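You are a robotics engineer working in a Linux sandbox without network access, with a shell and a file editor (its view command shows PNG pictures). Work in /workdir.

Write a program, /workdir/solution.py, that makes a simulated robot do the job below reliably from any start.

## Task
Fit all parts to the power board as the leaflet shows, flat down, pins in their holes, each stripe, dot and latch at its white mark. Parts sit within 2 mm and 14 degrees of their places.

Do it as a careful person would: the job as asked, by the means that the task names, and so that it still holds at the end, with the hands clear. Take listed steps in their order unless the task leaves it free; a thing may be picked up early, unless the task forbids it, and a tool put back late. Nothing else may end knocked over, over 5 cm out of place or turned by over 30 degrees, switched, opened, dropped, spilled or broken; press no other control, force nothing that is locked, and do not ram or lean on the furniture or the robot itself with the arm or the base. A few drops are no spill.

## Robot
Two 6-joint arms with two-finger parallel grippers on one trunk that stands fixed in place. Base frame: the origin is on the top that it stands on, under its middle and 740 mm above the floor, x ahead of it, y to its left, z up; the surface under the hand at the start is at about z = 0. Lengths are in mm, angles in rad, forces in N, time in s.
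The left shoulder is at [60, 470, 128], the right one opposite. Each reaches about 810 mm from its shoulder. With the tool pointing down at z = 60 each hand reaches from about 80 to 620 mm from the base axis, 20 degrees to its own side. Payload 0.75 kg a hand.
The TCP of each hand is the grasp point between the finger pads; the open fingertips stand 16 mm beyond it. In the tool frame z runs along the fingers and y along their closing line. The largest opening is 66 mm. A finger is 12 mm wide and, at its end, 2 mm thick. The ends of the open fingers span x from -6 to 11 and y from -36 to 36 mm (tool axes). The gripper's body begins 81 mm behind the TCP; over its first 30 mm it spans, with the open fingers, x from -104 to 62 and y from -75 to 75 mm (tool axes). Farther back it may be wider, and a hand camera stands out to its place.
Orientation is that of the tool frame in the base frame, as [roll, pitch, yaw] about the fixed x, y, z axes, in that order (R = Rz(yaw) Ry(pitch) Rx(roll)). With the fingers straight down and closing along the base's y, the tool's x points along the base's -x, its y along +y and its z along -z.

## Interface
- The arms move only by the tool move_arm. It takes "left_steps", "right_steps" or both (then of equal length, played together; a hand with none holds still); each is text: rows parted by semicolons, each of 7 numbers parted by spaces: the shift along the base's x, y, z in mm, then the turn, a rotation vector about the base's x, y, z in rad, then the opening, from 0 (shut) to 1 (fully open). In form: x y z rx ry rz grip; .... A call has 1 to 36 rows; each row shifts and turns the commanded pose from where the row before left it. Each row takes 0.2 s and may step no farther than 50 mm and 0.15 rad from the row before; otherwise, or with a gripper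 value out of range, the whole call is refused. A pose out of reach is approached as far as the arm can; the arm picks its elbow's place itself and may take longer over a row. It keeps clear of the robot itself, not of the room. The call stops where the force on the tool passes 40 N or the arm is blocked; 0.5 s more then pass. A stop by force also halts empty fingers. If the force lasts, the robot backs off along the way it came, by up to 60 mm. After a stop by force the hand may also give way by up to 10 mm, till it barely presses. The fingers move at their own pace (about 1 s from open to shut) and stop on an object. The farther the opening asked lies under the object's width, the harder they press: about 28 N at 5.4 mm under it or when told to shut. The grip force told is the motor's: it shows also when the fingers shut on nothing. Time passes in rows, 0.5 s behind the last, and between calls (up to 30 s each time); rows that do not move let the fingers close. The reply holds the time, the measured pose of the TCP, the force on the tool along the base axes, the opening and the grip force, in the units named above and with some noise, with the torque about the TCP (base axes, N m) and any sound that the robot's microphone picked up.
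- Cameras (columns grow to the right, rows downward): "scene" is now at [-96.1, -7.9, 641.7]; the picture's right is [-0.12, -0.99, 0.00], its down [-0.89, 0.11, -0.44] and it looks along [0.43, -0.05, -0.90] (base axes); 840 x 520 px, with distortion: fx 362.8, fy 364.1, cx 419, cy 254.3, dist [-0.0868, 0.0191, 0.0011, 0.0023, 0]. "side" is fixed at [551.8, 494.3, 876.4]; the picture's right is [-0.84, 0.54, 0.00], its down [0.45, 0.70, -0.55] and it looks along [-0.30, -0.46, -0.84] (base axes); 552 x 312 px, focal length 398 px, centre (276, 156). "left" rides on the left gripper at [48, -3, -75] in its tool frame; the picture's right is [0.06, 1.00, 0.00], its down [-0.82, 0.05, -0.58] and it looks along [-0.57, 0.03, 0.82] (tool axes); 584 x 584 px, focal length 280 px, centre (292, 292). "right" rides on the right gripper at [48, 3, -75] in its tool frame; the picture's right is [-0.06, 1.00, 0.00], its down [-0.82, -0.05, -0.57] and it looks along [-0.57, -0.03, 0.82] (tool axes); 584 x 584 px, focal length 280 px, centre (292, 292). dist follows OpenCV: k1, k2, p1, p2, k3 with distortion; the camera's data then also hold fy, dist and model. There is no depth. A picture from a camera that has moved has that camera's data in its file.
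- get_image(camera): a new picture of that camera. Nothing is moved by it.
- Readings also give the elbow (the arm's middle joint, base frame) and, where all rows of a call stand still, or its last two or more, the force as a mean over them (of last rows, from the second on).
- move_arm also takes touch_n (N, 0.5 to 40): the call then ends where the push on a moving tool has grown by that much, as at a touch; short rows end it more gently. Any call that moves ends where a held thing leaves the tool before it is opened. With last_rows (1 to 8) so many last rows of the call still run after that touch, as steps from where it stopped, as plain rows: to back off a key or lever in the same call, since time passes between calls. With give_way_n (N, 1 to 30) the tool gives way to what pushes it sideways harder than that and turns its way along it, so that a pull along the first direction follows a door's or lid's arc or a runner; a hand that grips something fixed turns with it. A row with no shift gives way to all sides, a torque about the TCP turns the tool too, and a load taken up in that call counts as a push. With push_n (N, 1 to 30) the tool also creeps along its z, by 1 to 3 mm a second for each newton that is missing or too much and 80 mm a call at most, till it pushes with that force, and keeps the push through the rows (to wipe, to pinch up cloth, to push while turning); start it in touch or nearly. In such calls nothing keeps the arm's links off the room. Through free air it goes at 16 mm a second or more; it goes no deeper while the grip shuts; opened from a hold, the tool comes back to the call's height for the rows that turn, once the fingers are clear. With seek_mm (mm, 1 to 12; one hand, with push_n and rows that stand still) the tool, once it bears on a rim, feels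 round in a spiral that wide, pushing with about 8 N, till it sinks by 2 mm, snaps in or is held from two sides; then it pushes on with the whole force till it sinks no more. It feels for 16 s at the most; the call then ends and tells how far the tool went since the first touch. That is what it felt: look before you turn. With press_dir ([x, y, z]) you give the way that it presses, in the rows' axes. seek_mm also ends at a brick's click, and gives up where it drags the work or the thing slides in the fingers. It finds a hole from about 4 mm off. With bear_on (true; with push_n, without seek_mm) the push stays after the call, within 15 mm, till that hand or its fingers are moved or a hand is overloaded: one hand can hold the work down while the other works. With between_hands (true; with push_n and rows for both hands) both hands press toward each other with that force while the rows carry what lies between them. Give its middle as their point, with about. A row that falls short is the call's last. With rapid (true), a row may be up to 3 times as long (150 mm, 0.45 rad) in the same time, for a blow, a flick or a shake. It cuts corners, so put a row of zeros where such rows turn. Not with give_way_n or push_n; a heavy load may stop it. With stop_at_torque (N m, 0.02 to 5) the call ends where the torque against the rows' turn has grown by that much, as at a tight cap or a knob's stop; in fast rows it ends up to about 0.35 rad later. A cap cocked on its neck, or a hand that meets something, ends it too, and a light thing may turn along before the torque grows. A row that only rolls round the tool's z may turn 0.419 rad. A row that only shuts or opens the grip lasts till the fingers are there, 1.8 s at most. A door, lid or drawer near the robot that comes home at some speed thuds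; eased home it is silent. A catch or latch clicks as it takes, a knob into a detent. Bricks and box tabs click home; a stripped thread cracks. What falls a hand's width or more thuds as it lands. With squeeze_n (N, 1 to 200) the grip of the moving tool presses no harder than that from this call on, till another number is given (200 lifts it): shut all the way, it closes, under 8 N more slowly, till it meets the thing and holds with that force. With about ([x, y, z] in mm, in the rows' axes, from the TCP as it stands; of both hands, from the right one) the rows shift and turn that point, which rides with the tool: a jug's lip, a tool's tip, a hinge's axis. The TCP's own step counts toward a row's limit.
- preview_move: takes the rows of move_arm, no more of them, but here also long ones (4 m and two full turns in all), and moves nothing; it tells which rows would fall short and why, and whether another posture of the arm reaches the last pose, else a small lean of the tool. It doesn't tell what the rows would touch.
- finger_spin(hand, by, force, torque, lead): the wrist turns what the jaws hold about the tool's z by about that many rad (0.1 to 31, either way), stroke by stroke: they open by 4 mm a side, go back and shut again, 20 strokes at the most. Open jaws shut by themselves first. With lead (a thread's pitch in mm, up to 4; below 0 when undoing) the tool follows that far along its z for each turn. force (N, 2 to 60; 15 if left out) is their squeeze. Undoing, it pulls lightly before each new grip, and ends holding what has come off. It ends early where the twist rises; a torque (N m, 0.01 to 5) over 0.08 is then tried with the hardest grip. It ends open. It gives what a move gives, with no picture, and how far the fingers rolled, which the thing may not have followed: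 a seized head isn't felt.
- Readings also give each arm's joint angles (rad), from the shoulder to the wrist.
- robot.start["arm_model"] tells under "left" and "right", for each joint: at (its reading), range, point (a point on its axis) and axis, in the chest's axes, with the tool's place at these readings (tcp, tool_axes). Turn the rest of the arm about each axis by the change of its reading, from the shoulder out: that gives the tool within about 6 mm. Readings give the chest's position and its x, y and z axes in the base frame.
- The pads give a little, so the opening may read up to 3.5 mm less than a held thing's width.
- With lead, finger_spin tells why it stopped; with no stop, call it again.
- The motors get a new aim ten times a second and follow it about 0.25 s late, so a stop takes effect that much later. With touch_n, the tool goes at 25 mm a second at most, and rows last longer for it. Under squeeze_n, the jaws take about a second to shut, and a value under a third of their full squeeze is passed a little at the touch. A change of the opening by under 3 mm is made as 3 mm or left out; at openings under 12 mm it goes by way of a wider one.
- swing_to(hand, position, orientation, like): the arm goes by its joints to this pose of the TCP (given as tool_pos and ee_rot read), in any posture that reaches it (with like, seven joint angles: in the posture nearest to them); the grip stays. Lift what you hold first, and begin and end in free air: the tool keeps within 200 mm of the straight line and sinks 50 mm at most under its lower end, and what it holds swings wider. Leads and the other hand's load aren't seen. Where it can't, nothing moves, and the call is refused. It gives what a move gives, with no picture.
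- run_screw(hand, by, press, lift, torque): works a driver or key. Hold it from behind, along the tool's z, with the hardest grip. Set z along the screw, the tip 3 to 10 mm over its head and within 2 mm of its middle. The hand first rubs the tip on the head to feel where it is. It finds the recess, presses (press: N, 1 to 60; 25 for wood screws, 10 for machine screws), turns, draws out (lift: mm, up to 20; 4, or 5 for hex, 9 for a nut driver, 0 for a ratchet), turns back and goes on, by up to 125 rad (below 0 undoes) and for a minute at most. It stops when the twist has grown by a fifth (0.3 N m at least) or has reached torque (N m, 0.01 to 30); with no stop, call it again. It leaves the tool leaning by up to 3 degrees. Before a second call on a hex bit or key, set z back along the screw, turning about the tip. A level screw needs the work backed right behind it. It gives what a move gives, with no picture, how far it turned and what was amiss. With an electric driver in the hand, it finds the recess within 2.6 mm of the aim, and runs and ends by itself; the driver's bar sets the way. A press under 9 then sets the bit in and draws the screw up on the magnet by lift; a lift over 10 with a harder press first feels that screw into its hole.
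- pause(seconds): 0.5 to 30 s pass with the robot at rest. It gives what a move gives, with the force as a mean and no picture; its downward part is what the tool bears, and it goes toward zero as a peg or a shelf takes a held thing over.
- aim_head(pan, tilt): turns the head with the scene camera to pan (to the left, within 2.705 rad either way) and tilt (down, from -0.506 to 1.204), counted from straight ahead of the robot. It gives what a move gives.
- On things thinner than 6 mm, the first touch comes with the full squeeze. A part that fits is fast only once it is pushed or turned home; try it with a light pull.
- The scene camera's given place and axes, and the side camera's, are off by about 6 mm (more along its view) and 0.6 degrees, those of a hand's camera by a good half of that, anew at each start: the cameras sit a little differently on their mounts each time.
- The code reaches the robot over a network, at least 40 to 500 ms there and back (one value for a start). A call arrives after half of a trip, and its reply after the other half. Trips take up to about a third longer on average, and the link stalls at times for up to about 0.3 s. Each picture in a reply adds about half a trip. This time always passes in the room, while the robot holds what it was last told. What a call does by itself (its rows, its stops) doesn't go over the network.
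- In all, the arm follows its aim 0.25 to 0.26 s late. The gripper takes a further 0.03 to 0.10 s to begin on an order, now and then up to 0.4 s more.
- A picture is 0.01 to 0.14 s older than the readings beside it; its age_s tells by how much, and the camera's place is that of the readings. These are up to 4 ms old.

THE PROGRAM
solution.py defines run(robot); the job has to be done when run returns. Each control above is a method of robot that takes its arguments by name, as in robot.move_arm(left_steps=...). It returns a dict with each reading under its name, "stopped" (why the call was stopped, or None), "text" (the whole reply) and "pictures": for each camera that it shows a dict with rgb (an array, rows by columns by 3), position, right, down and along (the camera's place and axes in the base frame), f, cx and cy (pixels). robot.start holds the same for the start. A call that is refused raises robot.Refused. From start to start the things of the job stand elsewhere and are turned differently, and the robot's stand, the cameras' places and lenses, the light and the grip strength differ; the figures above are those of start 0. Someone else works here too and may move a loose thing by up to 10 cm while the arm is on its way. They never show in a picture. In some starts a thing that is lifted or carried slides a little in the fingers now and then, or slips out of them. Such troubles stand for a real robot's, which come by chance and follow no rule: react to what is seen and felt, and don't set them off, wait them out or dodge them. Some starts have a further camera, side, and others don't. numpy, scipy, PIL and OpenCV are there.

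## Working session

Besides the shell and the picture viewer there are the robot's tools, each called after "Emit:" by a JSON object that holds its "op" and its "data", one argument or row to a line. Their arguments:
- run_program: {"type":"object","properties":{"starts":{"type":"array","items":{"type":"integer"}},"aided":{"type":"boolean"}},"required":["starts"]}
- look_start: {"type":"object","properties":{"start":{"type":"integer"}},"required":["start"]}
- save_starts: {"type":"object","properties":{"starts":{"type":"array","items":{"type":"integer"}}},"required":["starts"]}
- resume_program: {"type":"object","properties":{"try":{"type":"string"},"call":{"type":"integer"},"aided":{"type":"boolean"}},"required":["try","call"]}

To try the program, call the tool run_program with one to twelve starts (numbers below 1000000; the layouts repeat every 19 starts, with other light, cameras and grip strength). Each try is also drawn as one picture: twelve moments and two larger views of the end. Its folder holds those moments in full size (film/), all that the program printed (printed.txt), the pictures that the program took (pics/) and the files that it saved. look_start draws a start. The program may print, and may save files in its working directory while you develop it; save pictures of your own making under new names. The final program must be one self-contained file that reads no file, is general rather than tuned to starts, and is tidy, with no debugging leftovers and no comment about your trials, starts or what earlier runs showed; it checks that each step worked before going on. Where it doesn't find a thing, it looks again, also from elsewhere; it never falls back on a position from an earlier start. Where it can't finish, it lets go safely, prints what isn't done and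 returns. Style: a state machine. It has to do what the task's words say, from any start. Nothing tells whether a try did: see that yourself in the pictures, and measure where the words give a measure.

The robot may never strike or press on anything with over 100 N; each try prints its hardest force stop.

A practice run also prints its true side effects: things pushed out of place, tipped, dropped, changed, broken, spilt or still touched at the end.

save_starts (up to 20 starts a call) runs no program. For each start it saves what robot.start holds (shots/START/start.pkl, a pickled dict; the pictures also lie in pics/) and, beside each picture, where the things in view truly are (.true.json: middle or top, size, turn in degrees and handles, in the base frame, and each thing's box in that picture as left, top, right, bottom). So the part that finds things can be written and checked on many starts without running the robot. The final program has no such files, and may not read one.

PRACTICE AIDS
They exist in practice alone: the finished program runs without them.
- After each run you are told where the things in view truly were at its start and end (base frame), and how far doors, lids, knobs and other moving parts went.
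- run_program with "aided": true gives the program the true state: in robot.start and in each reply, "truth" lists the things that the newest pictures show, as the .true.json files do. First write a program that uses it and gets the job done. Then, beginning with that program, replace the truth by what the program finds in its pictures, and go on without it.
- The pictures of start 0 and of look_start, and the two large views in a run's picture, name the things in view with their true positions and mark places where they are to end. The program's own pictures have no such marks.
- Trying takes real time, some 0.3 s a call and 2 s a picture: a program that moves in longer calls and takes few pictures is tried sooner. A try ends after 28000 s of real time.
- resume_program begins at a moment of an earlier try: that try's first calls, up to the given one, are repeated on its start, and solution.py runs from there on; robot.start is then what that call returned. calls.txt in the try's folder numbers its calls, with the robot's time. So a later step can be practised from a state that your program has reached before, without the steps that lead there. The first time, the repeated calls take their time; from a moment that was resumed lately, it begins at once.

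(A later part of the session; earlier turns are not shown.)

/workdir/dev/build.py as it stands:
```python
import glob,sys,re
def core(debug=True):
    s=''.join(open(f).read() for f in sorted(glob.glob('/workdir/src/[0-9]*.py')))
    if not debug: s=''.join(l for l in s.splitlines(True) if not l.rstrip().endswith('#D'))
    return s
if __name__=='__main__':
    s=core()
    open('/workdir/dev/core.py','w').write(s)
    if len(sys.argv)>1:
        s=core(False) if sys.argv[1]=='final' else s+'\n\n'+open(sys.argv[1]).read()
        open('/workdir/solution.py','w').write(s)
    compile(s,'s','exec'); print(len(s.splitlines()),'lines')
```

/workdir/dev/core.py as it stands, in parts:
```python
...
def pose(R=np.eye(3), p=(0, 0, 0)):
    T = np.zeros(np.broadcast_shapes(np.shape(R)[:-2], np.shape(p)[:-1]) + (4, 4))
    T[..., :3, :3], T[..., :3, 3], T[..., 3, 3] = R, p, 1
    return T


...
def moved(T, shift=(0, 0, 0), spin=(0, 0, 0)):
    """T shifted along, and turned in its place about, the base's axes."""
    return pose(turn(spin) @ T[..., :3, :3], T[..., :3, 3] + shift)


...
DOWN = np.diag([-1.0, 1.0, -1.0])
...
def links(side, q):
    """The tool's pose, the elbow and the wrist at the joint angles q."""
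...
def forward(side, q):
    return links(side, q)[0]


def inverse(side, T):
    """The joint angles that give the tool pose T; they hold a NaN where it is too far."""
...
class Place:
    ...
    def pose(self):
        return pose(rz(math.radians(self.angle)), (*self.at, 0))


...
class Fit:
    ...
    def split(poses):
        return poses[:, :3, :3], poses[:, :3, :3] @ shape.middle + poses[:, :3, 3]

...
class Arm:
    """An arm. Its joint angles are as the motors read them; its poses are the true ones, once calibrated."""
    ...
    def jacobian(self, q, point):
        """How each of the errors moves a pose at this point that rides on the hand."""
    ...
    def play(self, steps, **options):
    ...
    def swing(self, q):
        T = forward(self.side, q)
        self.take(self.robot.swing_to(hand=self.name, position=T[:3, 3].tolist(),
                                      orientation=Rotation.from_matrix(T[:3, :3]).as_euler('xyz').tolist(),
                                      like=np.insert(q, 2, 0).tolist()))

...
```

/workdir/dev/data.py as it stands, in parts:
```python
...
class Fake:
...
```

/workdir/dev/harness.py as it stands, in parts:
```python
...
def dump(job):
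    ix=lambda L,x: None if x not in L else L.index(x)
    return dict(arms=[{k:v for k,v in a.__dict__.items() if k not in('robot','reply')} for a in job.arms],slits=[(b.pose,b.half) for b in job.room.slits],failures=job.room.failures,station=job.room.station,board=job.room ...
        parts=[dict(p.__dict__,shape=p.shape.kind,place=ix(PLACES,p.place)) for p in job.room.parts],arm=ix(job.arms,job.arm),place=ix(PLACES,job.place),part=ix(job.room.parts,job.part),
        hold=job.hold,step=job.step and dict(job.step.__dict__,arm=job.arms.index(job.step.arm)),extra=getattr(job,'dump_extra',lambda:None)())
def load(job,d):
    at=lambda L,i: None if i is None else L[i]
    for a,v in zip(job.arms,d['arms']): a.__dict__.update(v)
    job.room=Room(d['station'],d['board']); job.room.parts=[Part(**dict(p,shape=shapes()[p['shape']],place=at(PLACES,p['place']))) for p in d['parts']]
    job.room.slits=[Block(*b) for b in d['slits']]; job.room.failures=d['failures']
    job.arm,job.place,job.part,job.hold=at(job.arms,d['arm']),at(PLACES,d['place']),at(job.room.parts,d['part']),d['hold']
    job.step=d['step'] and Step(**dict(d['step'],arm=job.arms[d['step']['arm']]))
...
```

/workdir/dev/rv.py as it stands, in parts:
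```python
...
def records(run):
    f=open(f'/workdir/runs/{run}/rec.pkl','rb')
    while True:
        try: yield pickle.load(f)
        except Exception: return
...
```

```bash
cd /workdir/dev; export PYTHONPATH=.:$PYTHONPATH; cat > ../tmp/k2.py <<'E'
from rv import *
np.set_printoptions(precision=2,suppress=True,linewidth=200)
R=list(records('020_start2')); C=[r for r in R if r[0]=='call']
st=pickle.load(open('/workdir/shots/2/start.pkl','rb')); arm=Arm(Fake(st),'right')
print(len(C))
for r in C[-75:]:
    o=r[4]; q=np.delete(o['right_joint angles'],2); T=forward(-1,q); J=arm.jacobian(q,T[:3,3])[:,6:12]
    a=-(J[:3].T@np.array(o['right_wrist_force'])/1000); b=-(J[3:].T@np.array(o['right_torque']))
    print(r[1],r[2][:2],'S' if o.get('stopped') else ' ',q,np.array(o['right_wrist_force']),np.array(o['right_torque']),a+b)
E
python3 ../tmp/k2.py | head -50; ls ../runs/009_start1 ../runs/011_start0 ../runs/006_start0 ../runs/008_start1
```

```text
102
141 mo   [ 0.56  0.02  2.05  0.06  1.12 -0.43] [1.3 0.5 2.1] [-0.13  0.13  0.05] [0.05 0.55 0.82 0.08 0.07 0.04]
143 mo   [ 0.65  0.44  1.53  0.06  1.7  -2.13] [-6.6 -6.1  0. ] [ 0.08 -0.17 -0.01] [ 0.22 -0.19 -2.39  0.25 -1.36 -0.02]
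145 mo   [ 0.87  0.14  1.9  -0.21  1.32  1.52] [ 5.7  6.6 -0.2] [-0.06  0.14 -0.03] [-0.28  0.15  2.68  0.1   1.57  0.01]
147 mo S [ 0.8  -0.42  2.38 -0.02  1.22  0.03] [ 1.3  2.1 -3.8] [ 0.16 -0.12  0.  ] [-0.12 -0.54 -0.08 -0.14  0.7  -0.  ]
148 mo S [ 0.8  -0.42  2.25 -0.04  1.36  0.08] [1.4 1.7 3.5] [-0.15  0.11  0.03] [-0.08  0.51  1.4   0.03  0.22  0.04]
149 mo   [ 0.8  -0.42  2.15 -0.04  1.49  0.08] [ 6.6  4.6 -5.4] [ 0.13 -0.14  0.02] [ 0.25 -1.37  0.62  0.29  1.85  0.01]
150 mo   [ 1.07  0.04  2.13 -0.11  1.33 -0.04] [-2.6 -6.   0.1] [-0.17  0.11 -0.07] [ 0.36 -0.55 -2.5  -0.01 -1.43 -0.04]
152 mo   [ 0.97  0.15  1.97 -0.03  1.49  2.47] [-4.5 -5.8 -1.2] [ 0.15 -0.15  0.01] [-0.09 -0.47 -2.45 -0.08 -0.98 -0.02]
154 mo   [ 1.24 -0.13  2.27 -0.26  1.23  2.15] [ 1.8  7.1 -0.9] [-0.14  0.11 -0.09] [-0.39 -0.03  2.22 -0.05  1.29 -0.03]
156 mo   [ 0.8  -0.42  2.39 -0.03  1.2   0.01] [11.3 15.9 -3.6] [-0.1   0.04  0.03] [-0.74 -0.5   5.   -0.49  3.77  0.03]
157 mo S [ 0.8  -0.42  2.39 -0.03  1.2   0.01] [1.2 0.7 1.4] [-0.09  0.14  0.01] [0.06 0.14 0.64 0.05 0.1  0.02]
158 mo S [ 0.8  -0.42  2.29 -0.02  1.36 -0.  ] [ 3.7  3.7 -0.5] [-0.07  0.1  -0.02] [ 0.01 -0.28  1.25 -0.01  0.93 -0.02]
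159 mo   [ 0.79 -0.42  2.18 -0.02  1.5  -0.01] [ 6.2  7.4 -6.7] [ 0.16 -0.12 -0.03] [-0.17 -1.57  0.84 -0.21  2.27 -0.03]
160 mo   [ 0.9  -0.12  2.25  0.01  1.22 -0.05] [1.2 0.2 3.5] [-0.16  0.09  0.01] [ 0.18  0.68  0.88  0.17 -0.15  0.  ]
162 mo   [ 0.89  0.09  2.05  0.15  1.39 -2.48] [-4.7 -4.7 -0.5] [ 0.09 -0.19 -0.05] [-0.32 -0.28 -2.18  0.04 -0.99 -0.05]
164 mo   [ 1.16 -0.08  2.23 -0.19  1.16  2.16] [ 3.5  6.3 -1.1] [-0.16  0.1  -0.07] [ 0.01 -0.08  2.14  0.17  1.24 -0.03]
166 mo   [ 0.79 -0.42  2.4  -0.03  1.21  0.01] [14.3 18.8 -7.4] [ 0.12 -0.2   0.04] [-0.75 -0.81  5.67 -0.48  4.97  0.03]
167 mo   [ 0.79 -0.41  2.4  -0.04  1.22  0.01] [-0.6 -0.2  0.7] [ 0.2  -0.13 -0.01] [-0.04  0.36  0.24 -0.1   0.11 -0.01]
168 mo   [ 0.79 -0.4   2.4  -0.04  1.22  0.01] [0.1 0.6 2.8] [ 0.11 -0.16  0.04] [-0.11  0.75  1.07  0.    0.25  0.03]
169 mo   [ 0.79 -0.39  2.4  -0.03  1.22  0.01] [0.4 1.9 2.4] [-0.11  0.05 -0.01] [-0.21  0.4   1.03 -0.15  0.17 -0.01]
170 mo   [ 0.78 -0.39  2.4  -0.03  1.23  0.01] [ 1.2  2.9 -1.1] [ 0.15 -0.16  0.05] [-0.3   0.08  0.88 -0.2   0.82  0.04]
171 mo   [ 0.76 -0.43  2.4  -0.04  1.23  0.02] [ 1.6  3.1 -4. ] [ 0.17 -0.08 -0.01] [-0.23 -0.54  0.16 -0.3   0.89 -0.01]
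172 mo   [ 0.76 -0.43  2.4  -0.02  1.24  0.03] [11.   7.2 -9. ] [ 0.07 -0.15  0.02] [ 0.4  -1.35  1.86  0.5   2.85  0.01]
173 mo   [ 0.76 -0.43  2.4  -0.02  1.23  0.03] [ 7.6  8.  -3.8] [-0.11  0.11 -0.01] [-0.13 -0.7   2.31 -0.1   2.08 -0.01]
174 mo   [ 0.76 -0.43  2.4  -0.02  1.23  0.02] [11.9 12.3 -6.8] [-0.17  0.14  0.  ] [-0.18 -1.25  3.35 -0.1   3.26  0.  ]
175 mo   [ 0.77 -0.42  2.4  -0.03  1.23  0.02] [ 0.3 -0.4  1.9] [ 0.2  -0.1  -0.04] [ 0.14  0.58  0.69  0.02  0.17 -0.04]
176 mo   [ 0.77 -0.42  2.41 -0.03  1.23  0.01] [4.7 4.1 0.7] [-0.1   0.17  0.  ] [0.04 0.09 1.99 0.04 1.04 0.01]
177 mo   [ 0.79  0.15  1.81 -0.02  1.16  0.  ] [-5.5 -5.6  0.4] [-0.2   0.08  0.02] [ 0.02 -0.26 -2.56  0.08 -1.76  0.02]
178 mo   [ 0.79  0.16  1.79 -0.03  1.16  0.  ] [-5.4 -6.2 -0.9] [-0.01  0.08 -0.03] [ 0.28 -0.63 -2.88  0.01 -1.71 -0.03]
179 mo   [ 0.79  0.18  1.77 -0.03  1.17  0.  ] [-5.6 -6.2 -1.5] [ 0.11 -0.15 -0.02] [ 0.21 -0.63 -2.84  0.06 -1.49 -0.02]
180 mo   [ 0.79  0.21  1.76 -0.02  1.18 -0.02] [-5.4 -4.5  0.2] [-0.04 -0.02 -0.02] [-0.22 -0.18 -2.17 -0.1  -1.41 -0.02]
181 mo   [ 0.79  0.21  1.76 -0.02  1.16 -0.03] [1.1 1.1 1.8] [-0.19  0.08 -0.02] [ 0.02  0.58  0.8   0.07  0.12 -0.02]
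182 mo   [ 0.79  0.21  1.76 -0.02  1.16 -0.04] [-2.7 -2.9  1.2] [-0.01 -0.06  0.01] [ 0.05  0.37 -0.89  0.07 -0.75  0.01]
183 mo   [ 0.8   0.22  1.76 -0.02  1.17 -0.06] [-3.  -4.5  0.4] [ 0.22 -0.12 -0.06] [ 0.48  0.19 -1.34  0.09 -0.82 -0.06]
184 mo   [ 0.8   0.22  1.74 -0.02  1.17 -0.05] [-6.  -5.4 -0.5] [ 0.03 -0.13  0.03] [-0.22 -0.37 -2.55 -0.03 -1.5   0.03]
185 mo   [ 0.8   0.23  1.75 -0.01  1.16 -0.06] [1.1 0.8 4. ] [-0.2   0.11 -0.04] [ 0.13  1.44  1.31  0.09  0.05 -0.04]
186 mo   [ 0.81  0.23  1.75 -0.01  1.16 -0.06] [-4.6 -5.5 -1. ] [-0.19  0.1   0.01] [ 0.19 -0.91 -2.77  0.14 -1.64  0.01]
187 mo   [ 0.81  0.24  1.74 -0.01  1.14 -0.05] [-2.4 -2.7  0.6] [-0.15  0.08  0.06] [-0.   -0.06 -1.14  0.09 -0.88  0.06]
188 mo   [ 0.89  0.88  0.62 -0.02  1.64  0.11] [-11.2 -13.4  -2.7] [ 0.12 -0.09  0.04] [-0.11 -1.9  -3.73 -0.07 -3.34  0.04]
189 mo   [ 0.9   0.88  0.53 -0.02  1.71  0.11] [-6.4 -8.9 -4.2] [ 0.1  -0.17  0.  ] [ 0.32 -2.27 -2.73  0.16 -2.03 -0.  ]
190 mo   [ 0.9   0.88  0.51 -0.02  1.71  0.11] [-3.  -3.6 -0.5] [-0.1   0.19  0.05] [-0.09 -0.49 -1.03 -0.11 -1.13  0.05]
191 mo   [ 0.9   0.89  0.51 -0.03  1.7   0.1 ] [-5.5 -6.3 -0.6] [-0.09  0.16 -0.02] [-0.13 -0.53 -1.57 -0.13 -1.84 -0.02]
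192 mo   [ 0.9   0.88  0.47 -0.02  1.71  0.1 ] [-7.3 -8.  -4.3] [ 0.08 -0.18 -0.01] [-0.36 -2.2  -2.61 -0.05 -2.04 -0.01]
193 mo   [ 0.9   0.89  0.49 -0.02  1.7   0.09] [13.3 15.6  4. ] [-0.2   0.07 -0.02] [ 0.31  2.03  3.9   0.2   3.94 -0.01]
194 mo   [ 0.9   0.88  0.48 -0.02  1.7   0.1 ] [ 2.2  0.3 -2.7] [-0.06  0.13  0.05] [ 0.84 -1.71 -0.75  0.22  0.14  0.05]
195 mo   [ 0.9   0.87  0.41 -0.02  1.72  0.1 ] [8.5 9.3 3. ] [-0.11  0.17  0.04] [0.42 1.12 2.17 0.09 2.38 0.03]
196 mo   [ 0.89  0.87  0.44 -0.02  1.74  0.1 ] [-0.6 -0.7 -3.1] [ 0.08 -0.19  0.  ] [-0.01 -1.58 -0.89  0.08 -0.06  0.01]
197 mo   [ 0.89  0.87  0.42 -0.02  1.75  0.1 ] [7.  9.7 3.6] [-0.12  0.11  0.03] [-0.47  1.56  2.35 -0.15  2.28  0.03]
198 mo   [ 0.87  0.88  0.39 -0.02  1.77  0.12] [ -8.9 -10.6  -4.6] [ 0.18 -0.06  0.04] [ 0.04 -1.99 -2.77 -0.08 -2.67  0.03]
../runs/006_start0:
calls.txt
film
film.png
out.txt
pics
prev.pkl
printed.txt
solution.py

../runs/008_start1:
calls.txt
d0.png
d1.png
d2.png
d3.png
d4.png
d5.png
d6.png
d7.png
d8.png
d9.png
end.png
film
film.png
grip.pkl
h0.png
h1.png
h2.png
h3.png
h4.png
h5.png
h6.png
h7.png
h8.png
h9.png
out.txt
p0.png
p1.png
p2.png
p3.png
pics
printed.txt
solution.py

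../runs/009_start1:
calls.txt
d0.png
d1.png
d2.png
d3.png
d4.png
d5.png
d6.png
d8.png
end.png
film
film.png
out.txt
pics
printed.txt
solution.py

../runs/011_start0:
calls.txt
film
film.png
out.txt
pics
printed.txt
solution.pyException ignored on flushing sys.stdout:
BrokenPipeError: [Errno 32] Broken pipe
```

```bash
cd /workdir/dev; export PYTHONPATH=.:$PYTHONPATH; cat > ../tmp/k2.py <<'E'
from rv import *
np.set_printoptions(precision=2,suppress=True,linewidth=200)
R=list(records('020_start2')); C=[r for r in R if r[0]=='call']
st=pickle.load(open('/workdir/shots/2/start.pkl','rb')); arm=Arm(Fake(st),'right')
cmd=None; rows=[]
for r in C:
    o=r[4]; q=np.delete(o['right_joint angles'],2)
    if o.get('stopped'): cmd=forward(-1,q); seg=r[1]; continue
    if cmd is None: continue
    if r[2]=='move_arm' and 'right_steps' in r[3]:
        for s in r[3]['right_steps'].split(';'):
            s=np.array(s.split(),float); cmd=moved(cmd,s[:3],s[3:6])
    e=inverse(-1,cmd)-q
    T,el,w=links(-1,q); F=np.array(o['right_wrist_force'])/1000; M=np.array(o['right_torque'])
    J=arm.jacobian(q,T[:3,3])[:,6:12]; Jw=arm.jacobian(q,w)[:,6:12]
    if r[1]>176: print(r[1],r[2][:2],seg,(e*1000).round(0),'tcp',-(J[:3].T@F)[[0,1,2,4]],'wr',-(Jw[:3].T@F)[:3],'M',-(J[3:].T@M)[[0,1,3,5]])
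E
python3 ../tmp/k2.py | head -50
```

```text
177 mo 158 [   2. -124.   44.    9. -100.   -9.] tcp [ 0.04 -0.07 -2.36 -1.57] wr [ 0.02  1.5  -0.8 ] M [-0.02 -0.2   0.09  0.02]
178 mo 158 [  -2. -129.   53.    9.  -99.  -17.] tcp [ 0.25 -0.57 -2.82 -1.64] wr [ 0.2   1.08 -1.18] M [ 0.03 -0.06 -0.06 -0.03]
179 mo 158 [  -2. -126.   50.   15.  -90.  -20.] tcp [ 0.19 -0.82 -3.02 -1.67] wr [ 0.14  0.86 -1.35] M [ 0.02  0.18  0.02 -0.02]
180 mo 158 [  -6. -135.   65.   19. -103.  -19.] tcp [-0.24 -0.16 -2.16 -1.4 ] wr [-0.27  1.23 -0.76] M [ 0.02 -0.01  0.03 -0.02]
181 mo 158 [  -6. -147.   78.   22. -109.  -24.] tcp [-0.    0.77  0.99  0.31] wr [0.   0.46 0.68] M [ 0.02 -0.19  0.06 -0.02]
182 mo 158 [  -1. -136.   71.   16. -101.  -13.] tcp [ 0.06  0.33 -0.92 -0.79] wr [ 0.05  1.12 -0.14] M [-0.01  0.04  0.05  0.01]
183 mo 158 [  -3. -135.   69.   22.  -98.  -23.] tcp [ 0.42 -0.05 -1.58 -1.06] wr [ 0.4   1.01 -0.52] M [ 0.06  0.24 -0.09 -0.06]
184 mo 158 [  -4. -138.   72.   22. -110.  -15.] tcp [-0.19 -0.48 -2.67 -1.61] wr [-0.21  1.13 -1.06] M [-0.03  0.11  0.08  0.03]
185 mo 158 [  -6. -133.   83.   25. -112.  -29.] tcp [0.09 1.66 1.53 0.27] wr [0.09 1.4  1.26] M [ 0.04 -0.22  0.04 -0.04]
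186 mo 158 [  -2. -136.   73.   21. -111.  -17.] tcp [ 0.2  -0.7  -2.56 -1.43] wr [ 0.19  0.73 -1.13] M [-0.01 -0.21  0.06  0.01]
187 mo 158 [  -1. -137.   72.   22. -110.  -14.] tcp [ 0.06  0.1  -0.98 -0.72] wr [ 0.05  0.82 -0.26] M [-0.06 -0.16  0.07  0.06]
188 mo 158 [   9. -197.  233.  -11. -210.   10.] tcp [-0.07 -2.05 -3.88 -3.49] wr [-0.15  1.43 -0.4 ] M [-0.04  0.15 -0.01  0.04]
189 mo 158 [   8. -234.  277.   -7. -237.    0.] tcp [ 0.32 -2.46 -2.92 -2.21] wr [ 0.28 -0.25 -0.71] M [-0.    0.18  0.07 -0.  ]
190 mo 158 [   1. -225.  290.  -13. -250.   10.] tcp [-0.04 -0.29 -0.84 -0.94] wr [-0.06  0.65  0.1 ] M [-0.05 -0.2  -0.09  0.05]
191 mo 158 [   2. -225.  299.   -9. -252.    1.] tcp [-0.15 -0.36 -1.4  -1.67] wr [-0.2   1.31  0.27] M [ 0.02 -0.17 -0.06 -0.02]
192 mo 158 [   1. -248.  314.   -6. -259.    1.] tcp [-0.37 -2.38 -2.78 -2.22] wr [-0.39 -0.16 -0.56] M [ 0.01  0.18  0.09 -0.01]
193 mo 158 [   5. -258.  290.    2. -247.   -4.] tcp [0.29 2.23 4.1  4.14] wr [ 0.35 -1.91 -0.04] M [ 0.02 -0.2   0.07 -0.01]
194 mo 158 [   7. -260.  280.  -12. -245.    5.] tcp [ 0.89 -1.58 -0.63  0.27] wr [ 0.86 -1.85 -0.89] M [-0.05 -0.13 -0.07  0.05]
195 mo 158 [  -1. -257.  326.   -9. -267.    2.] tcp [0.46 1.32 2.36 2.57] wr [ 0.48 -1.25 -0.21] M [-0.04 -0.19 -0.07  0.03]
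196 mo 158 [   1. -251.  302.   -4. -251.    4.] tcp [-0.01 -1.77 -1.07 -0.24] wr [-0.02 -1.52 -0.83] M [-0.    0.18  0.09  0.01]
197 mo 158 [   2. -253.  316.   -4. -261.    6.] tcp [-0.44  1.72  2.52  2.44] wr [-0.39 -0.72  0.07] M [-0.03 -0.16 -0.02  0.03]
198 mo 158 [   5. -247.  351.  -14. -282.   10.] tcp [ 0.08 -2.17 -2.94 -2.84] wr [ 0.01  0.67 -0.1 ] M [-0.04  0.18 -0.08  0.03]
199 mo 158 [ -13. -206.  133.   32. -125.  -15.] tcp [-0.18  0.57  3.38  2.45] wr [-0.17 -1.88  0.93] M [-0.01 -0.15  0.07 -0.02]
201 mo 158 [   8. -179.   82.  -26. -103.    9.] tcp [-0.12 -0.13  1.93  1.27] wr [ 0.12 -1.39  0.67] M [-0.01 -0.15 -0.06  0.03]
203 mo 158 [  76.  -65.   -3. -146.   55.   89.] tcp [ 0.95 -0.92 -2.82 -1.51] wr [ 0.64  0.54 -1.36] M [-0.05  0.17 -0.04  0.02]
205 mo 158 [ -81.  -59.  -76.  173.  143. -154.] tcp [-0.19  0.09  2.71  1.77] wr [-0.16 -1.68  0.94] M [ 0.01 -0.19  0.03 -0.01]
206 mo 158 [ -74.  -31.  -60.  171.  133. -153.] tcp [0.01 1.28 0.93 0.06] wr [0.01 1.22 0.87] M [ 0.01 -0.19  0.02 -0.01]
207 mo 158 [ -77.  -34.  -63.  173.  139. -157.] tcp [-0.16  1.54  1.41  0.28] wr [-0.15  1.26  1.13] M [-0.   -0.17  0.01  0.  ]
208 mo 158 [ -72.  -35.  -73.  173.  137. -153.] tcp [ 0.04 -0.22 -2.3  -1.42] wr [ 0.02  1.2  -0.89] M [-0.05 -0.19  0.05  0.05]
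209 mo 158 [ -72.  -37.  -71.  171.  135. -153.] tcp [ 0.29  1.39 -1.52 -1.58] wr [0.28 2.97 0.06] M [ 0.01  0.1   0.01 -0.01]
211 mo 158 [ -74.  -83.  -80.  175.  151. -153.] tcp [-0.38 -6.6  -3.39  0.56] wr [-0.38 -7.16 -3.95] M [-0.04  0.38  0.02  0.03]
213 pa 158 [ -74.  -78.  -78.  175.  145. -153.] tcp [ 0.42 -5.28 -2.37  0.68] wr [ 0.43 -5.96 -3.05] M [-0.03  0.17 -0.01  0.03]
215 mo 158 [ -75.  -71.  -82.  175.  144. -154.] tcp [ 0.28 -5.87 -4.66 -0.58] wr [ 0.27 -5.29 -4.08] M [-0.02  0.14  0.01  0.02]
216 pa 158 [ -74.  -71.  -80.  175.  143. -154.] tcp [-0.16 -5.64 -4.13 -0.32] wr [-0.17 -5.32 -3.8 ] M [-0.01  0.06 -0.01  0.01]
218 mo 158 [ -74.  -72.  -75.  175.  140. -154.] tcp [ 0.04 -3.22 -0.97  0.73] wr [ 0.05 -3.95 -1.7 ] M [-0.   -0.24  0.02  0.  ]
219 pa 158 [ -74.  -68.  -79.  175.  143. -154.] tcp [ 0.44 -4.16 -2.11  0.37] wr [ 0.44 -4.54 -2.49] M [ 0.03 -0.08 -0.02 -0.03]
221 mo 158 [ -75.  -66.  -83.  175.  145. -155.] tcp [ 0.2  -4.75 -2.6   0.3 ] wr [ 0.21 -5.05 -2.9 ] M [-0.01 -0.07 -0.02  0.01]
222 pa 158 [ -75.  -65.  -83.  175.  147. -155.] tcp [ 0.66 -4.36 -2.86 -0.04] wr [ 0.66 -4.32 -2.82] M [-0.   -0.04 -0.03  0.  ]
224 mo 158 [ -76.  -66.  -84.  175.  146. -156.] tcp [ 0.02 -5.55 -4.33 -0.5 ] wr [ 0.01 -5.05 -3.83] M [-0.01  0.16  0.01  0.01]
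225 pa 158 [ -76.  -66.  -82.  175.  144. -156.] tcp [ 0.27 -4.91 -3.87 -0.47] wr [ 0.26 -4.44 -3.4 ] M [-0.03  0.05  0.    0.03]
227 mo 158 [ -77.  -69.  -78.  174.  143. -157.] tcp [-0.43 -3.1  -0.77  0.81] wr [-0.42 -3.91 -1.58] M [-0.01 -0.2   0.02  0.01]
228 pa 158 [ -77.  -67.  -82.  174.  147. -155.] tcp [-0.31 -3.79 -1.82  0.41] wr [-0.31 -4.2  -2.23] M [-0.02 -0.05  0.03  0.02]
230 mo 158 [ -76.  -66.  -86.  174.  150. -154.] tcp [-0.74 -4.55 -3.4  -0.31] wr [-0.75 -4.24 -3.09] M [ 0.02  0.1   0.03 -0.02]
231 pa 158 [ -76.  -66.  -84.  174.  148. -154.] tcp [-0.74 -4.26 -2.89 -0.09] wr [-0.74 -4.16 -2.8 ] M [-0.01  0.02 -0.01  0.01]
233 mo 158 [ -74.  -67.  -84.  174.  149. -152.] tcp [ 0.36 -5.36 -4.11 -0.43] wr [ 0.35 -4.93 -3.68] M [ 0.02  0.24 -0.05 -0.02]
234 pa 158 [ -74.  -67.  -82.  174.  146. -152.] tcp [ 0.24 -4.8  -3.47 -0.24] wr [ 0.24 -4.56 -3.22] M [ 0.05  0.05 -0.07 -0.05]
236 mo 158 [ -75.  -69.  -80.  174.  146. -152.] tcp [-0.07 -4.32 -2.32  0.31] wr [-0.07 -4.62 -2.63] M [-0.05 -0.1   0.02  0.05]
237 pa 158 [ -75.  -65.  -80.  174.  147. -152.] tcp [ 0.2  -1.12  0.02  0.49] wr [ 0.21 -1.61 -0.47] M [-0.   -0.01  0.03  0.  ]
```

```bash
cd /workdir/dev; cat > x5.py <<'E'
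import pickle
def run(robot):
    arm=Arm(robot,'left'); other=Arm(robot,'right'); other.swing(Arm.PARK); LOG=[]
    def rec(tag,step=np.zeros(6)):
        LOG.append((tag,np.array(step),{k:v for k,v in arm.reply.items() if k not in('pictures','truth')})); pickle.dump(LOG,open('log.pkl','wb'))
    def z(d,tag,n=1,**o):
        try: arm.play([np.r_[0,0,d/n,0,0,0]]*n,**o)
        except Setback as e: print(tag,e)
        rec(tag,np.r_[0,0,d,0,0,0])
    arm.grip=0
    for name,p in (('near',(290,250,130)),('far',(330,-20,100))):
        T=pose(DOWN,p); arm.swing(inverse(1,T)); rec(name+' swing'); LOG.append(('cmd',T,None))
        z(-20,name,4)
        for k in range(9): z(3.5,name)
        for k in range(9): z(-3.5,name)
        z(0,name)
    # contact on the board
    z(-40,'contact',20,touch_n=6)
    for k in range(5): z(-2,'contact')
    for k in range(12): z(3,'contact')
    z(-25,'contact2',12)
    z(0,'push',4,push_n=4,press_dir=[0,0,-1])
    z(0,'push',4,push_n=4,press_dir=[0,0,-1])
    z(0,'push7',4,push_n=7,press_dir=[0,0,-1])
    z(0,'rest')
    for k in range(12): z(3,'up')
E
python3 build.py x5.py
```

```text
2238 lines
```

Emit:
{"op": "run_program", "data": {
  "starts": [0,4,18],
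  "aided": true
}}

```text
start 0: the program ran to its end; ended at 87 s after 78 calls; force stops 0; side effects: none; picture: runs/021_start0/film.png
truly, at the start (base frame, mm): power board middle [310.0, 10.0, 19.0], turned -90.0 degrees; mains connector middle [134.0, 234.0, 5.0], turned -56.0 degrees; output connector middle [430.0, -327.0, 6.0], turned 178.0 degrees; backlight connector middle [94.0, -184.0, 5.0], turned -18.0 degrees; relay middle [70.0, 115.0, 10.0], turned -26.0 degrees; drum choke middle [164.0, -52.0, 14.0], turned -81.0 degrees; film capacitor middle [164.0, 124.0, 14.0], turned -134.0 degrees; film capacitor middle [314.0, 336.0, 9.0], turned -1.0 degrees; line choke middle [305.0, 245.0, 23.0], turned -90.0 degrees; small transformer middle [305.0, 191.0, 21.0], turned 90.0 degrees; large transformer middle [441.0, 122.0, 23.0], turned 29.0 degrees; small capacitor middle [173.0, -351.0, 7.0], turned 9.0 degrees; small capacitor middle [471.0, -191.0, 13.0], turned 84.0 degrees; small capacitor middle [447.0, -260.0, 15.0], turned 3.0 degrees; small capacitor middle [317.0, -327.0, 6.0], turned -163.0 degrees; heat sink middle [390.0, 301.0, 28.0], turned 0.0 degrees
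truly, at the end (base frame, mm): power board middle [310.0, 10.0, 19.0], turned -90.0 degrees; mains connector middle [134.0, 234.0, 5.0], turned -56.0 degrees; output connector middle [430.0, -327.0, 6.0], turned 178.0 degrees; backlight connector middle [94.0, -184.0, 5.0], turned -18.0 degrees; relay middle [70.0, 115.0, 10.0], turned -26.0 degrees; drum choke middle [164.0, -52.0, 14.0], turned -81.0 degrees; film capacitor middle [164.0, 124.0, 14.0], turned -134.0 degrees; film capacitor middle [314.0, 336.0, 9.0], turned -1.0 degrees; line choke middle [305.0, 245.0, 23.0], turned -90.0 degrees; small transformer middle [305.0, 191.0, 21.0], turned 90.0 degrees; large transformer middle [441.0, 122.0, 23.0], turned 29.0 degrees; small capacitor middle [173.0, -351.0, 7.0], turned 9.0 degrees; small capacitor middle [471.0, -191.0, 13.0], turned 84.0 degrees; small capacitor middle [447.0, -260.0, 15.0], turned 3.0 degrees; small capacitor middle [317.0, -327.0, 6.0], turned -163.0 degrees; heat sink middle [390.0, 301.0, 28.0], turned 0.0 degrees
contact stopped in row 20 (left hand): the force on the tool changed by as much as was asked; the commanded pose now lies on the row's line, as far along as the tool got

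start 4: the program ran to its end; ended at 76 s after 78 calls; force stops 0; side effects: none; picture: runs/021_start4/film.png
truly, at the start (base frame, mm): power board middle [360.0, -40.0, 19.0], turned -90.0 degrees; mains connector middle [252.0, 295.0, 6.0], turned -166.0 degrees; output connector middle [498.0, -323.0, 13.0], turned -124.0 degrees; backlight connector middle [299.0, -399.0, 5.0], turned -90.0 degrees; relay middle [121.0, 151.0, 10.0], turned 130.0 degrees; drum choke middle [195.0, -227.0, 7.0], turned -165.0 degrees; film capacitor middle [219.0, 73.0, 14.0], turned 9.0 degrees; film capacitor middle [355.0, 249.0, 22.0], turned 0.0 degrees; line choke middle [355.0, 195.0, 23.0], turned -90.0 degrees; small transformer middle [484.0, -28.0, 19.0], turned 166.0 degrees; large transformer middle [517.0, 178.0, 20.0], turned 30.0 degrees; small capacitor middle [150.0, -301.0, 7.0], turned -38.0 degrees; small capacitor middle [520.0, 37.0, 6.0], turned 151.0 degrees; small capacitor middle [355.0, -275.0, 22.0], turned 0.0 degrees; small capacitor middle [343.0, -431.0, 7.0], turned 92.0 degrees; heat sink middle [410.0, 308.0, 9.0], turned 179.0 degrees
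truly, at the end (base frame, mm): power board middle [360.0, -40.0, 19.0], turned -90.0 degrees; mains connector middle [252.0, 295.0, 6.0], turned -166.0 degrees; output connector middle [498.0, -323.0, 13.0], turned -124.0 degrees; backlight connector middle [299.0, -399.0, 5.0], turned -90.0 degrees; relay middle [121.0, 151.0, 10.0], turned 130.0 degrees; drum choke middle [195.0, -227.0, 7.0], turned -165.0 degrees; film capacitor middle [219.0, 73.0, 14.0], turned 9.0 degrees; film capacitor middle [355.0, 249.0, 22.0], turned 0.0 degrees; line choke middle [355.0, 195.0, 23.0], turned -90.0 degrees; small transformer middle [484.0, -28.0, 19.0], turned 166.0 degrees; large transformer middle [517.0, 178.0, 20.0], turned 30.0 degrees; small capacitor middle [150.0, -301.0, 7.0], turned -38.0 degrees; small capacitor middle [520.0, 37.0, 6.0], turned 151.0 degrees; small capacitor middle [355.0, -275.0, 22.0], turned 0.0 degrees; small capacitor middle [343.0, -431.0, 7.0], turned 92.0 degrees; heat sink middle [410.0, 308.0, 9.0], turned 179.0 degrees
contact stopped in row 20 (left hand): the force on the tool changed by as much as was asked; the commanded pose now lies on the row's line, as far along as the tool got

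start 18: the program ran to its end; ended at 91 s after 78 calls; force stops 0; side effects: none; picture: runs/021_start18/film.png
truly, at the start (base frame, mm): power board middle [310.0, 10.0, 19.0], turned -90.0 degrees; mains connector middle [221.0, 299.0, 18.0], turned -90.0 degrees; output connector middle [453.0, -226.0, 13.0], turned -159.0 degrees; backlight connector middle [60.0, -253.0, 5.0], turned -67.0 degrees; relay middle [194.0, 150.0, 18.0], turned -89.0 degrees; drum choke middle [199.0, 40.0, 15.0], turned -45.0 degrees; film capacitor middle [98.0, 212.0, 6.0], turned -146.0 degrees; film capacitor middle [446.0, 255.0, 14.0], turned 5.0 degrees; line choke middle [305.0, 245.0, 23.0], turned -90.0 degrees; small transformer middle [471.0, 39.0, 13.0], turned 101.0 degrees; large transformer middle [446.0, 209.0, 23.0], turned -107.0 degrees; small capacitor middle [91.0, -216.0, 7.0], turned 20.0 degrees; small capacitor middle [474.0, -183.0, 7.0], turned 0.0 degrees; small capacitor middle [442.0, -292.0, 14.0], turned 91.0 degrees; small capacitor middle [278.0, -325.0, 6.0], turned 175.0 degrees; heat sink middle [463.0, 318.0, 16.0], turned -88.0 degrees
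truly, at the end (base frame, mm): power board middle [310.0, 10.0, 19.0], turned -90.0 degrees; mains connector middle [221.0, 299.0, 18.0], turned -90.0 degrees; output connector middle [453.0, -226.0, 13.0], turned -159.0 degrees; backlight connector middle [60.0, -253.0, 5.0], turned -67.0 degrees; relay middle [194.0, 150.0, 18.0], turned -89.0 degrees; drum choke middle [199.0, 40.0, 15.0], turned -45.0 degrees; film capacitor middle [98.0, 212.0, 6.0], turned -146.0 degrees; film capacitor middle [446.0, 255.0, 14.0], turned 5.0 degrees; line choke middle [305.0, 245.0, 23.0], turned -90.0 degrees; small transformer middle [471.0, 39.0, 13.0], turned 102.0 degrees; large transformer middle [446.0, 209.0, 23.0], turned -107.0 degrees; small capacitor middle [91.0, -216.0, 7.0], turned 20.0 degrees; small capacitor middle [474.0, -183.0, 7.0], turned 0.0 degrees; small capacitor middle [442.0, -292.0, 14.0], turned 91.0 degrees; small capacitor middle [278.0, -325.0, 6.0], turned 175.0 degrees; heat sink middle [463.0, 318.0, 16.0], turned -88.0 degrees
contact stopped in row 19 (left hand): the force on the tool changed by as much as was asked; the commanded pose now lies on the row's line, as far along as the tool got
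```

```bash
cd /workdir/dev; export PYTHONPATH=.:$PYTHONPATH; cat > ../tmp/k3.py <<'E'
from rv import *
np.set_printoptions(precision=1,suppress=True,linewidth=200)
s=sys.argv[1]; L=pickle.load(open(f'/workdir/runs/021_start{s}/log.pkl','rb'))
st=pickle.load(open('/workdir/shots/2/start.pkl','rb')); arm=Arm(Fake(st),'left'); cmd=None
for tag,step,o in L:
    if tag=='cmd': cmd=step; continue
    if cmd is None or 'swing' in tag: continue
    if len(sys.argv)>2 and not any(tag.startswith(t) for t in sys.argv[2:]): cmd=moved(cmd,step[:3]); continue
    cmd=moved(cmd,step[:3]); q=np.delete(o['left_joint angles'],2); T,el,w=links(1,q)
    F=np.array(o['left_wrist_force'])/1000; M=np.array(o['left_torque']); Jw=arm.jacobian(q,w)[:,6:12]
    tau=-(Jw[:3].T@F+Jw[3:].T@M)
    print('%-6s %4.1f'%(tag,step[2]),'p-cmd',np.array(o['left_tool_pos'])-cmd[:3,3],'lag',((q-inverse(1,cmd))*1000)[[1,2,4]].round(),'tau',tau[[1,2,4]],'F',F*1000,'z',o['left_tool_pos'][2])
E
python3 ../tmp/k3.py 0
```

```text
near   -20.0 p-cmd [-0.1  0.   0.2] lag [ 3. -5.  8.] tau [ 0.5  0.9 -0.2] F [ 1.5 -1.4  3.4] z 110.2
near    3.5 p-cmd [-0.8  0.7 -4.2] lag [ 8.  6. -4.] tau [-0.1  0.2  0.3] F [-0.3 -1.5 -0.8] z 109.3
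near    3.5 p-cmd [-2.1  2.  -7.4] lag [13. 13. -5.] tau [-0.6 -1.1  0.3] F [-2.1  1.2 -3.9] z 109.6
near    3.5 p-cmd [-3.1  2.7 -9.6] lag [17. 16. -3.] tau [-0.7 -1.5  0.3] F [-2.6  2.2 -5. ] z 110.9
near    3.5 p-cmd [-2.4  2.3 -9.7] lag [21. 12. -2.] tau [-0.6 -1.6  0.3] F [-3.2  2.4 -5.1] z 114.3
near    3.5 p-cmd [ -3.    2.5 -12.4] lag [26. 15. -5.] tau [-0.9 -1.2  0.3] F [-1.6  0.7 -4.5] z 115.1
near    3.5 p-cmd [ -2.9   2.6 -13.2] lag [30. 14. -2.] tau [-1.4 -1.5  0.3] F [-1.5  0.2 -5.8] z 117.8
near    3.5 p-cmd [ -2.3   2.2 -13.6] lag [31. 13. -5.] tau [-1.7 -1.5  0.3] F [-0.3  0.  -6.2] z 120.9
near    3.5 p-cmd [ -2.4   2.4 -13.2] lag [30. 14. -3.] tau [-1.5 -1.4  0.3] F [-1.3 -0.8 -5.7] z 124.8
near    3.5 p-cmd [ -3.    2.6 -14.1] lag [29. 17. -5.] tau [-1.4 -1.2  0.3] F [-0.5 -0.3 -5.1] z 127.4
near   -3.5 p-cmd [ -2.7   2.4 -10.1] lag [25.  7.  7.] tau [-1.5 -1.1 -0.2] F [ 0.1 -0.7 -3.5] z 127.9
near   -3.5 p-cmd [-0.8  0.7 -6.6] lag [21. -1.  7.] tau [-0.9  0.6 -0.3] F [ 3.6 -3.4  1.1] z 127.9
near   -3.5 p-cmd [-0.2  0.2 -4.2] lag [18. -5.  9.] tau [-0.3  1.3 -0.2] F [ 4.  -4.4  3.4] z 126.8
near   -3.5 p-cmd [-0.4  0.5 -3.7] lag [14. -3.  7.] tau [-0.3  1.1 -0.3] F [ 3.8 -3.1  2.9] z 123.8
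near   -3.5 p-cmd [-0.2  0.4 -2.1] lag [ 9. -4.  7.] tau [ 0.   0.7 -0.2] F [ 1.7 -2.2  2.4] z 121.9
near   -3.5 p-cmd [-0.7  0.5 -1.1] lag [ 5. -2.  7.] tau [ 0.5  0.9 -0.3] F [ 1.2 -1.6  3.5] z 119.4
near   -3.5 p-cmd [0.2 0.1 0.6] lag [ 3. -5.  7.] tau [ 1.1  1.1 -0.3] F [1.  0.  4.6] z 117.6
near   -3.5 p-cmd [0.1 0.3 1.1] lag [-1. -3.  7.] tau [ 1.   1.1 -0.2] F [ 0.7 -0.2  4.4] z 114.6
near   -3.5 p-cmd [-0.4  0.7  0.7] lag [ 0. -1.  6.] tau [ 0.6  0.8 -0.2] F [ 1.  -0.9  3.3] z 110.7
near    0.0 p-cmd [-0.5  0.8  0.4] lag [ 0. -1.  6.] tau [ 0.6  0.8 -0.2] F [ 0.3 -1.4  3.3] z 110.4
far    -20.0 p-cmd [ 1.3  1.4 -2.5] lag [ 8. -4.  7.] tau [ 1.2  1.  -0.2] F [ 2.6 -3.9  3.8] z 77.5
far     3.5 p-cmd [ 1.1  1.5 -6.4] lag [ 9.  6. -4.] tau [1.6 0.4 0.2] F [-3.2  5.2  0.8] z 77.1
far     3.5 p-cmd [-0.2  3.1 -9.8] lag [ 9. 15. -5.] tau [ 0.7 -1.   0.3] F [-8.4 14.7 -3.7] z 77.2
far     3.5 p-cmd [ 0.   2.7 -9.1] lag [ 9. 13. -5.] tau [ 0.9 -1.   0.2] F [-7.9 16.  -3.7] z 81.4
far     3.5 p-cmd [  0.1   2.7 -10.3] lag [10. 15. -5.] tau [ 1.2 -0.6  0.3] F [-7.3 13.3 -2.6] z 83.7
far     3.5 p-cmd [ 0.1  2.4 -9.9] lag [10. 15. -5.] tau [ 1.2 -0.4  0.3] F [-7.7 11.6 -2.3] z 87.6
far     3.5 p-cmd [-0.2  2.6 -9.7] lag [ 9. 15. -4.] tau [ 1.4 -0.7  0.2] F [-8.8 16.2 -3.3] z 91.3
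far     3.5 p-cmd [ -0.5   3.4 -12. ] lag [ 8. 24. -9.] tau [ 0.4 -1.   0.3] F [-7.4 13.7 -4.4] z 92.5
far     3.5 p-cmd [  0.    2.4 -10.3] lag [ 7. 21. -8.] tau [ 0.5 -0.8  0.2] F [-6.7 13.  -3.9] z 97.7
far     3.5 p-cmd [ -0.3   2.7 -10.1] lag [ 7. 22. -7.] tau [ 1.  -0.7  0.3] F [-8.6 15.4 -4.1] z 101.4
far    -3.5 p-cmd [-0.3  2.7 -6.4] lag [9. 7. 6.] tau [ 1.4 -0.2 -0.1] F [-5.  10.4 -0.9] z 101.6
far    -3.5 p-cmd [ 0.7  0.9 -3.5] lag [10. -7.  8.] tau [ 1.2  0.9 -0.2] F [ 2.2 -3.5  3.9] z 101.0
far    -3.5 p-cmd [ 0.5  1.  -4.2] lag [11. -7.  8.] tau [ 1.   0.9 -0.2] F [ 2.3 -4.5  3.8] z 96.8
far    -3.5 p-cmd [ 0.3  1.3 -5.8] lag [12. -5.  7.] tau [ 1.   0.9 -0.3] F [ 3.5 -5.7  4.1] z 91.7
far    -3.5 p-cmd [ 0.3  1.2 -6.6] lag [14. -3.  5.] tau [ 1.3  1.1 -0.2] F [ 3.2 -5.6  4.5] z 87.4
far    -3.5 p-cmd [ 0.3  1.3 -6.1] lag [14. -4.  6.] tau [ 1.1  1.  -0.3] F [ 2.6 -5.3  4. ] z 84.4
far    -3.5 p-cmd [ 0.3  1.3 -5.8] lag [14. -6.  7.] tau [ 0.5  0.7 -0.3] F [ 3.6 -5.2  3.1] z 81.2
far    -3.5 p-cmd [ 0.3  1.1 -6.4] lag [14. -5.  4.] tau [ 0.5  0.7 -0.3] F [ 2.7 -5.7  3.1] z 77.1
far    -3.5 p-cmd [-0.2  1.6 -7.6] lag [13.  1.  3.] tau [ 0.5  0.8 -0.3] F [ 3.7 -6.3  3.2] z 72.4
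far     0.0 p-cmd [-0.3  1.7 -8. ] lag [13.  1.  3.] tau [ 0.2  0.6 -0.2] F [ 4.4 -5.3  2.5] z 72.0
contact -40.0 p-cmd [-0.7  2.1 -1.2] lag [ 2.  0. 12.] tau [ 0.5 -0.3  0.3] F [-3.3  5.8 -1. ] z 38.8
contact -2.0 p-cmd [-1.2  3.1  4.7] lag [  0. -17.  36.] tau [ 0.9 -1.1  0.2] F [-8.1 14.  -2. ] z 42.7
contact -2.0 p-cmd [-1.2  3.   6.5] lag [ -0. -21.  42.] tau [ 1.6 -0.2 -0.1] F [-5.   8.   1.1] z 42.5
contact -2.0 p-cmd [-0.9  2.6  7.8] lag [  0. -25.  45.] tau [ 1.5  0.1 -0.3] F [-3.2  5.2  2. ] z 41.8
contact -2.0 p-cmd [-0.7  2.1  7.9] lag [  1. -28.  47.] tau [ 1.2  0.1 -0.3] F [-2.   3.   1.9] z 39.9
contact -2.0 p-cmd [-0.2  1.6  8.6] lag [ -0. -28.  41.] tau [ 3.7  2.6 -0.2] F [ 3.8 -5.9  8.4] z 38.6
contact  3.0 p-cmd [-0.2  1.6  5.6] lag [  1. -22.  33.] tau [2.2 1.1 0.2] F [-1.5  0.4  3.5] z 38.6
contact  3.0 p-cmd [-1.   2.4  2.8] lag [  4. -17.  33.] tau [ 0.3 -0.5  0.3] F [-2.8  6.8 -1.4] z 38.8
contact  3.0 p-cmd [-1.4  3.2  1.4] lag [  7. -17.  36.] tau [ 1.2 -0.7  0.3] F [-7.8 11.9 -1.1] z 40.4
contact  3.0 p-cmd [-1.3  3.4 -0.6] lag [ 10. -15.  32.] tau [ 0.2 -1.2  0.3] F [-7.4 12.  -3. ] z 41.4
contact  3.0 p-cmd [-1.4  3.2 -1.3] lag [ 12. -18.  33.] tau [ 0.4 -0.7  0.2] F [-3.7  9.2 -1.8] z 43.7
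contact  3.0 p-cmd [-1.8  4.1 -3.7] lag [ 14. -13.  34.] tau [ 0.8 -0.8  0.3] F [-6.  11.4 -1.8] z 44.3
contact  3.0 p-cmd [-1.8  3.7 -3.4] lag [ 16. -19.  36.] tau [ 0.1 -1.1  0.3] F [-5.8 11.3 -3. ] z 47.6
contact  3.0 p-cmd [-1.8  3.4 -3.9] lag [ 18. -20.  37.] tau [-0.2 -1.2  0.2] F [-5.5 11.4 -3.5] z 50.1
contact  3.0 p-cmd [-1.7  3.7 -4.2] lag [ 19. -23.  40.] tau [-0.1 -1.   0.3] F [-5.6 10.2 -3.3] z 52.8
contact  3.0 p-cmd [-1.4  3.1 -4.4] lag [ 21. -25.  38.] tau [-0.4 -0.5  0.1] F [-1.2  3.4 -1.7] z 55.6
contact  3.0 p-cmd [-1.8  3.6 -6.4] lag [ 22. -20.  36.] tau [ 0.1 -0.9  0.3] F [-5.1  9.9 -2.9] z 56.6
contact  3.0 p-cmd [-1.8  3.4 -5.7] lag [ 24. -24.  37.] tau [-0.4 -1.1  0.3] F [-5.3  9.6 -3.7] z 60.3
contact2 -25.0 p-cmd [-0.7  1.6  4.3] lag [  9. -31.  42.] tau [ 0.4  0.8 -0.3] F [ 3.7 -6.6  2.7] z 45.3
push    0.0 p-cmd [-0.3  0.9 -2.3] lag [  9. -12.  12.] tau [ 1.2  0.9 -0.3] F [ 2.5 -3.5  3.4] z 38.7
push    0.0 p-cmd [-0.3  0.9 -2.6] lag [  9. -10.  12.] tau [ 4.1  2.1 -0. ] F [-1.3  0.1  7.2] z 38.4
push7   0.0 p-cmd [-0.3  0.9 -2.6] lag [  9. -10.  11.] tau [ 5.6  3.3 -0.3] F [ 2.3 -3.7 11.4] z 38.4
rest    0.0 p-cmd [-0.3  0.9 -2.6] lag [  9. -10.  11.] tau [ 6.3  3.6 -0.3] F [ 2.6 -3.6 12.6] z 38.4
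up      3.0 p-cmd [-0.3  0.9 -5.6] lag [11. -2.  3.] tau [4.2 2.  0.1] F [-1.1  2.8  6.8] z 38.4
up      3.0 p-cmd [-0.3  0.9 -8.6] lag [13.  2. -5.] tau [1.6 0.3 0.3] F [-3.3  5.7  1.1] z 38.4
up      3.0 p-cmd [ -0.9   1.9 -11.3] lag [15.  9. -7.] tau [ 1.4 -0.1  0.3] F [-4.9  8.5  0.1] z 38.7
up      3.0 p-cmd [ -1.4   3.  -13.5] lag [17. 11. -5.] tau [ 0.6 -1.1  0.3] F [-7.9 13.4 -2.5] z 39.5
up      3.0 p-cmd [ -1.5   3.  -14.7] lag [19. 13. -6.] tau [ 0.6 -1.1  0.3] F [-6.3 13.8 -2.5] z 41.3
up      3.0 p-cmd [ -1.7   3.1 -15.2] lag [20. 11. -4.] tau [ 0.6 -0.9  0.3] F [-6.4 12.6 -2.3] z 43.8
up      3.0 p-cmd [ -1.8   3.6 -17.6] lag [22. 17. -8.] tau [ 0.2 -1.   0.2] F [-5.  11.1 -2.6] z 44.4
up      3.0 p-cmd [ -1.7   3.5 -17.5] lag [23. 13. -5.] tau [ 0.8 -0.8  0.3] F [-7.6 12.  -2. ] z 47.5
up      3.0 p-cmd [ -0.9   2.4 -15.9] lag [25.  6. -2.] tau [ 0.2 -1.1  0.3] F [-7.1 12.3 -3.2] z 52.1
up      3.0 p-cmd [ -1.5   3.2 -17.8] lag [26. 10. -4.] tau [ 0.  -1.1  0.3] F [-6.3 10.9 -3.2] z 53.2
up      3.0 p-cmd [ -1.9   3.6 -20.5] lag [27. 17. -8.] tau [ 0.2 -0.8  0.3] F [-5.   9.8 -2.6] z 53.5
up      3.0 p-cmd [ -1.4   2.6 -19.2] lag [27. 11. -4.] tau [ 0.1 -0.7  0.3] F [-3.8  8.7 -2.5] z 57.8
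```

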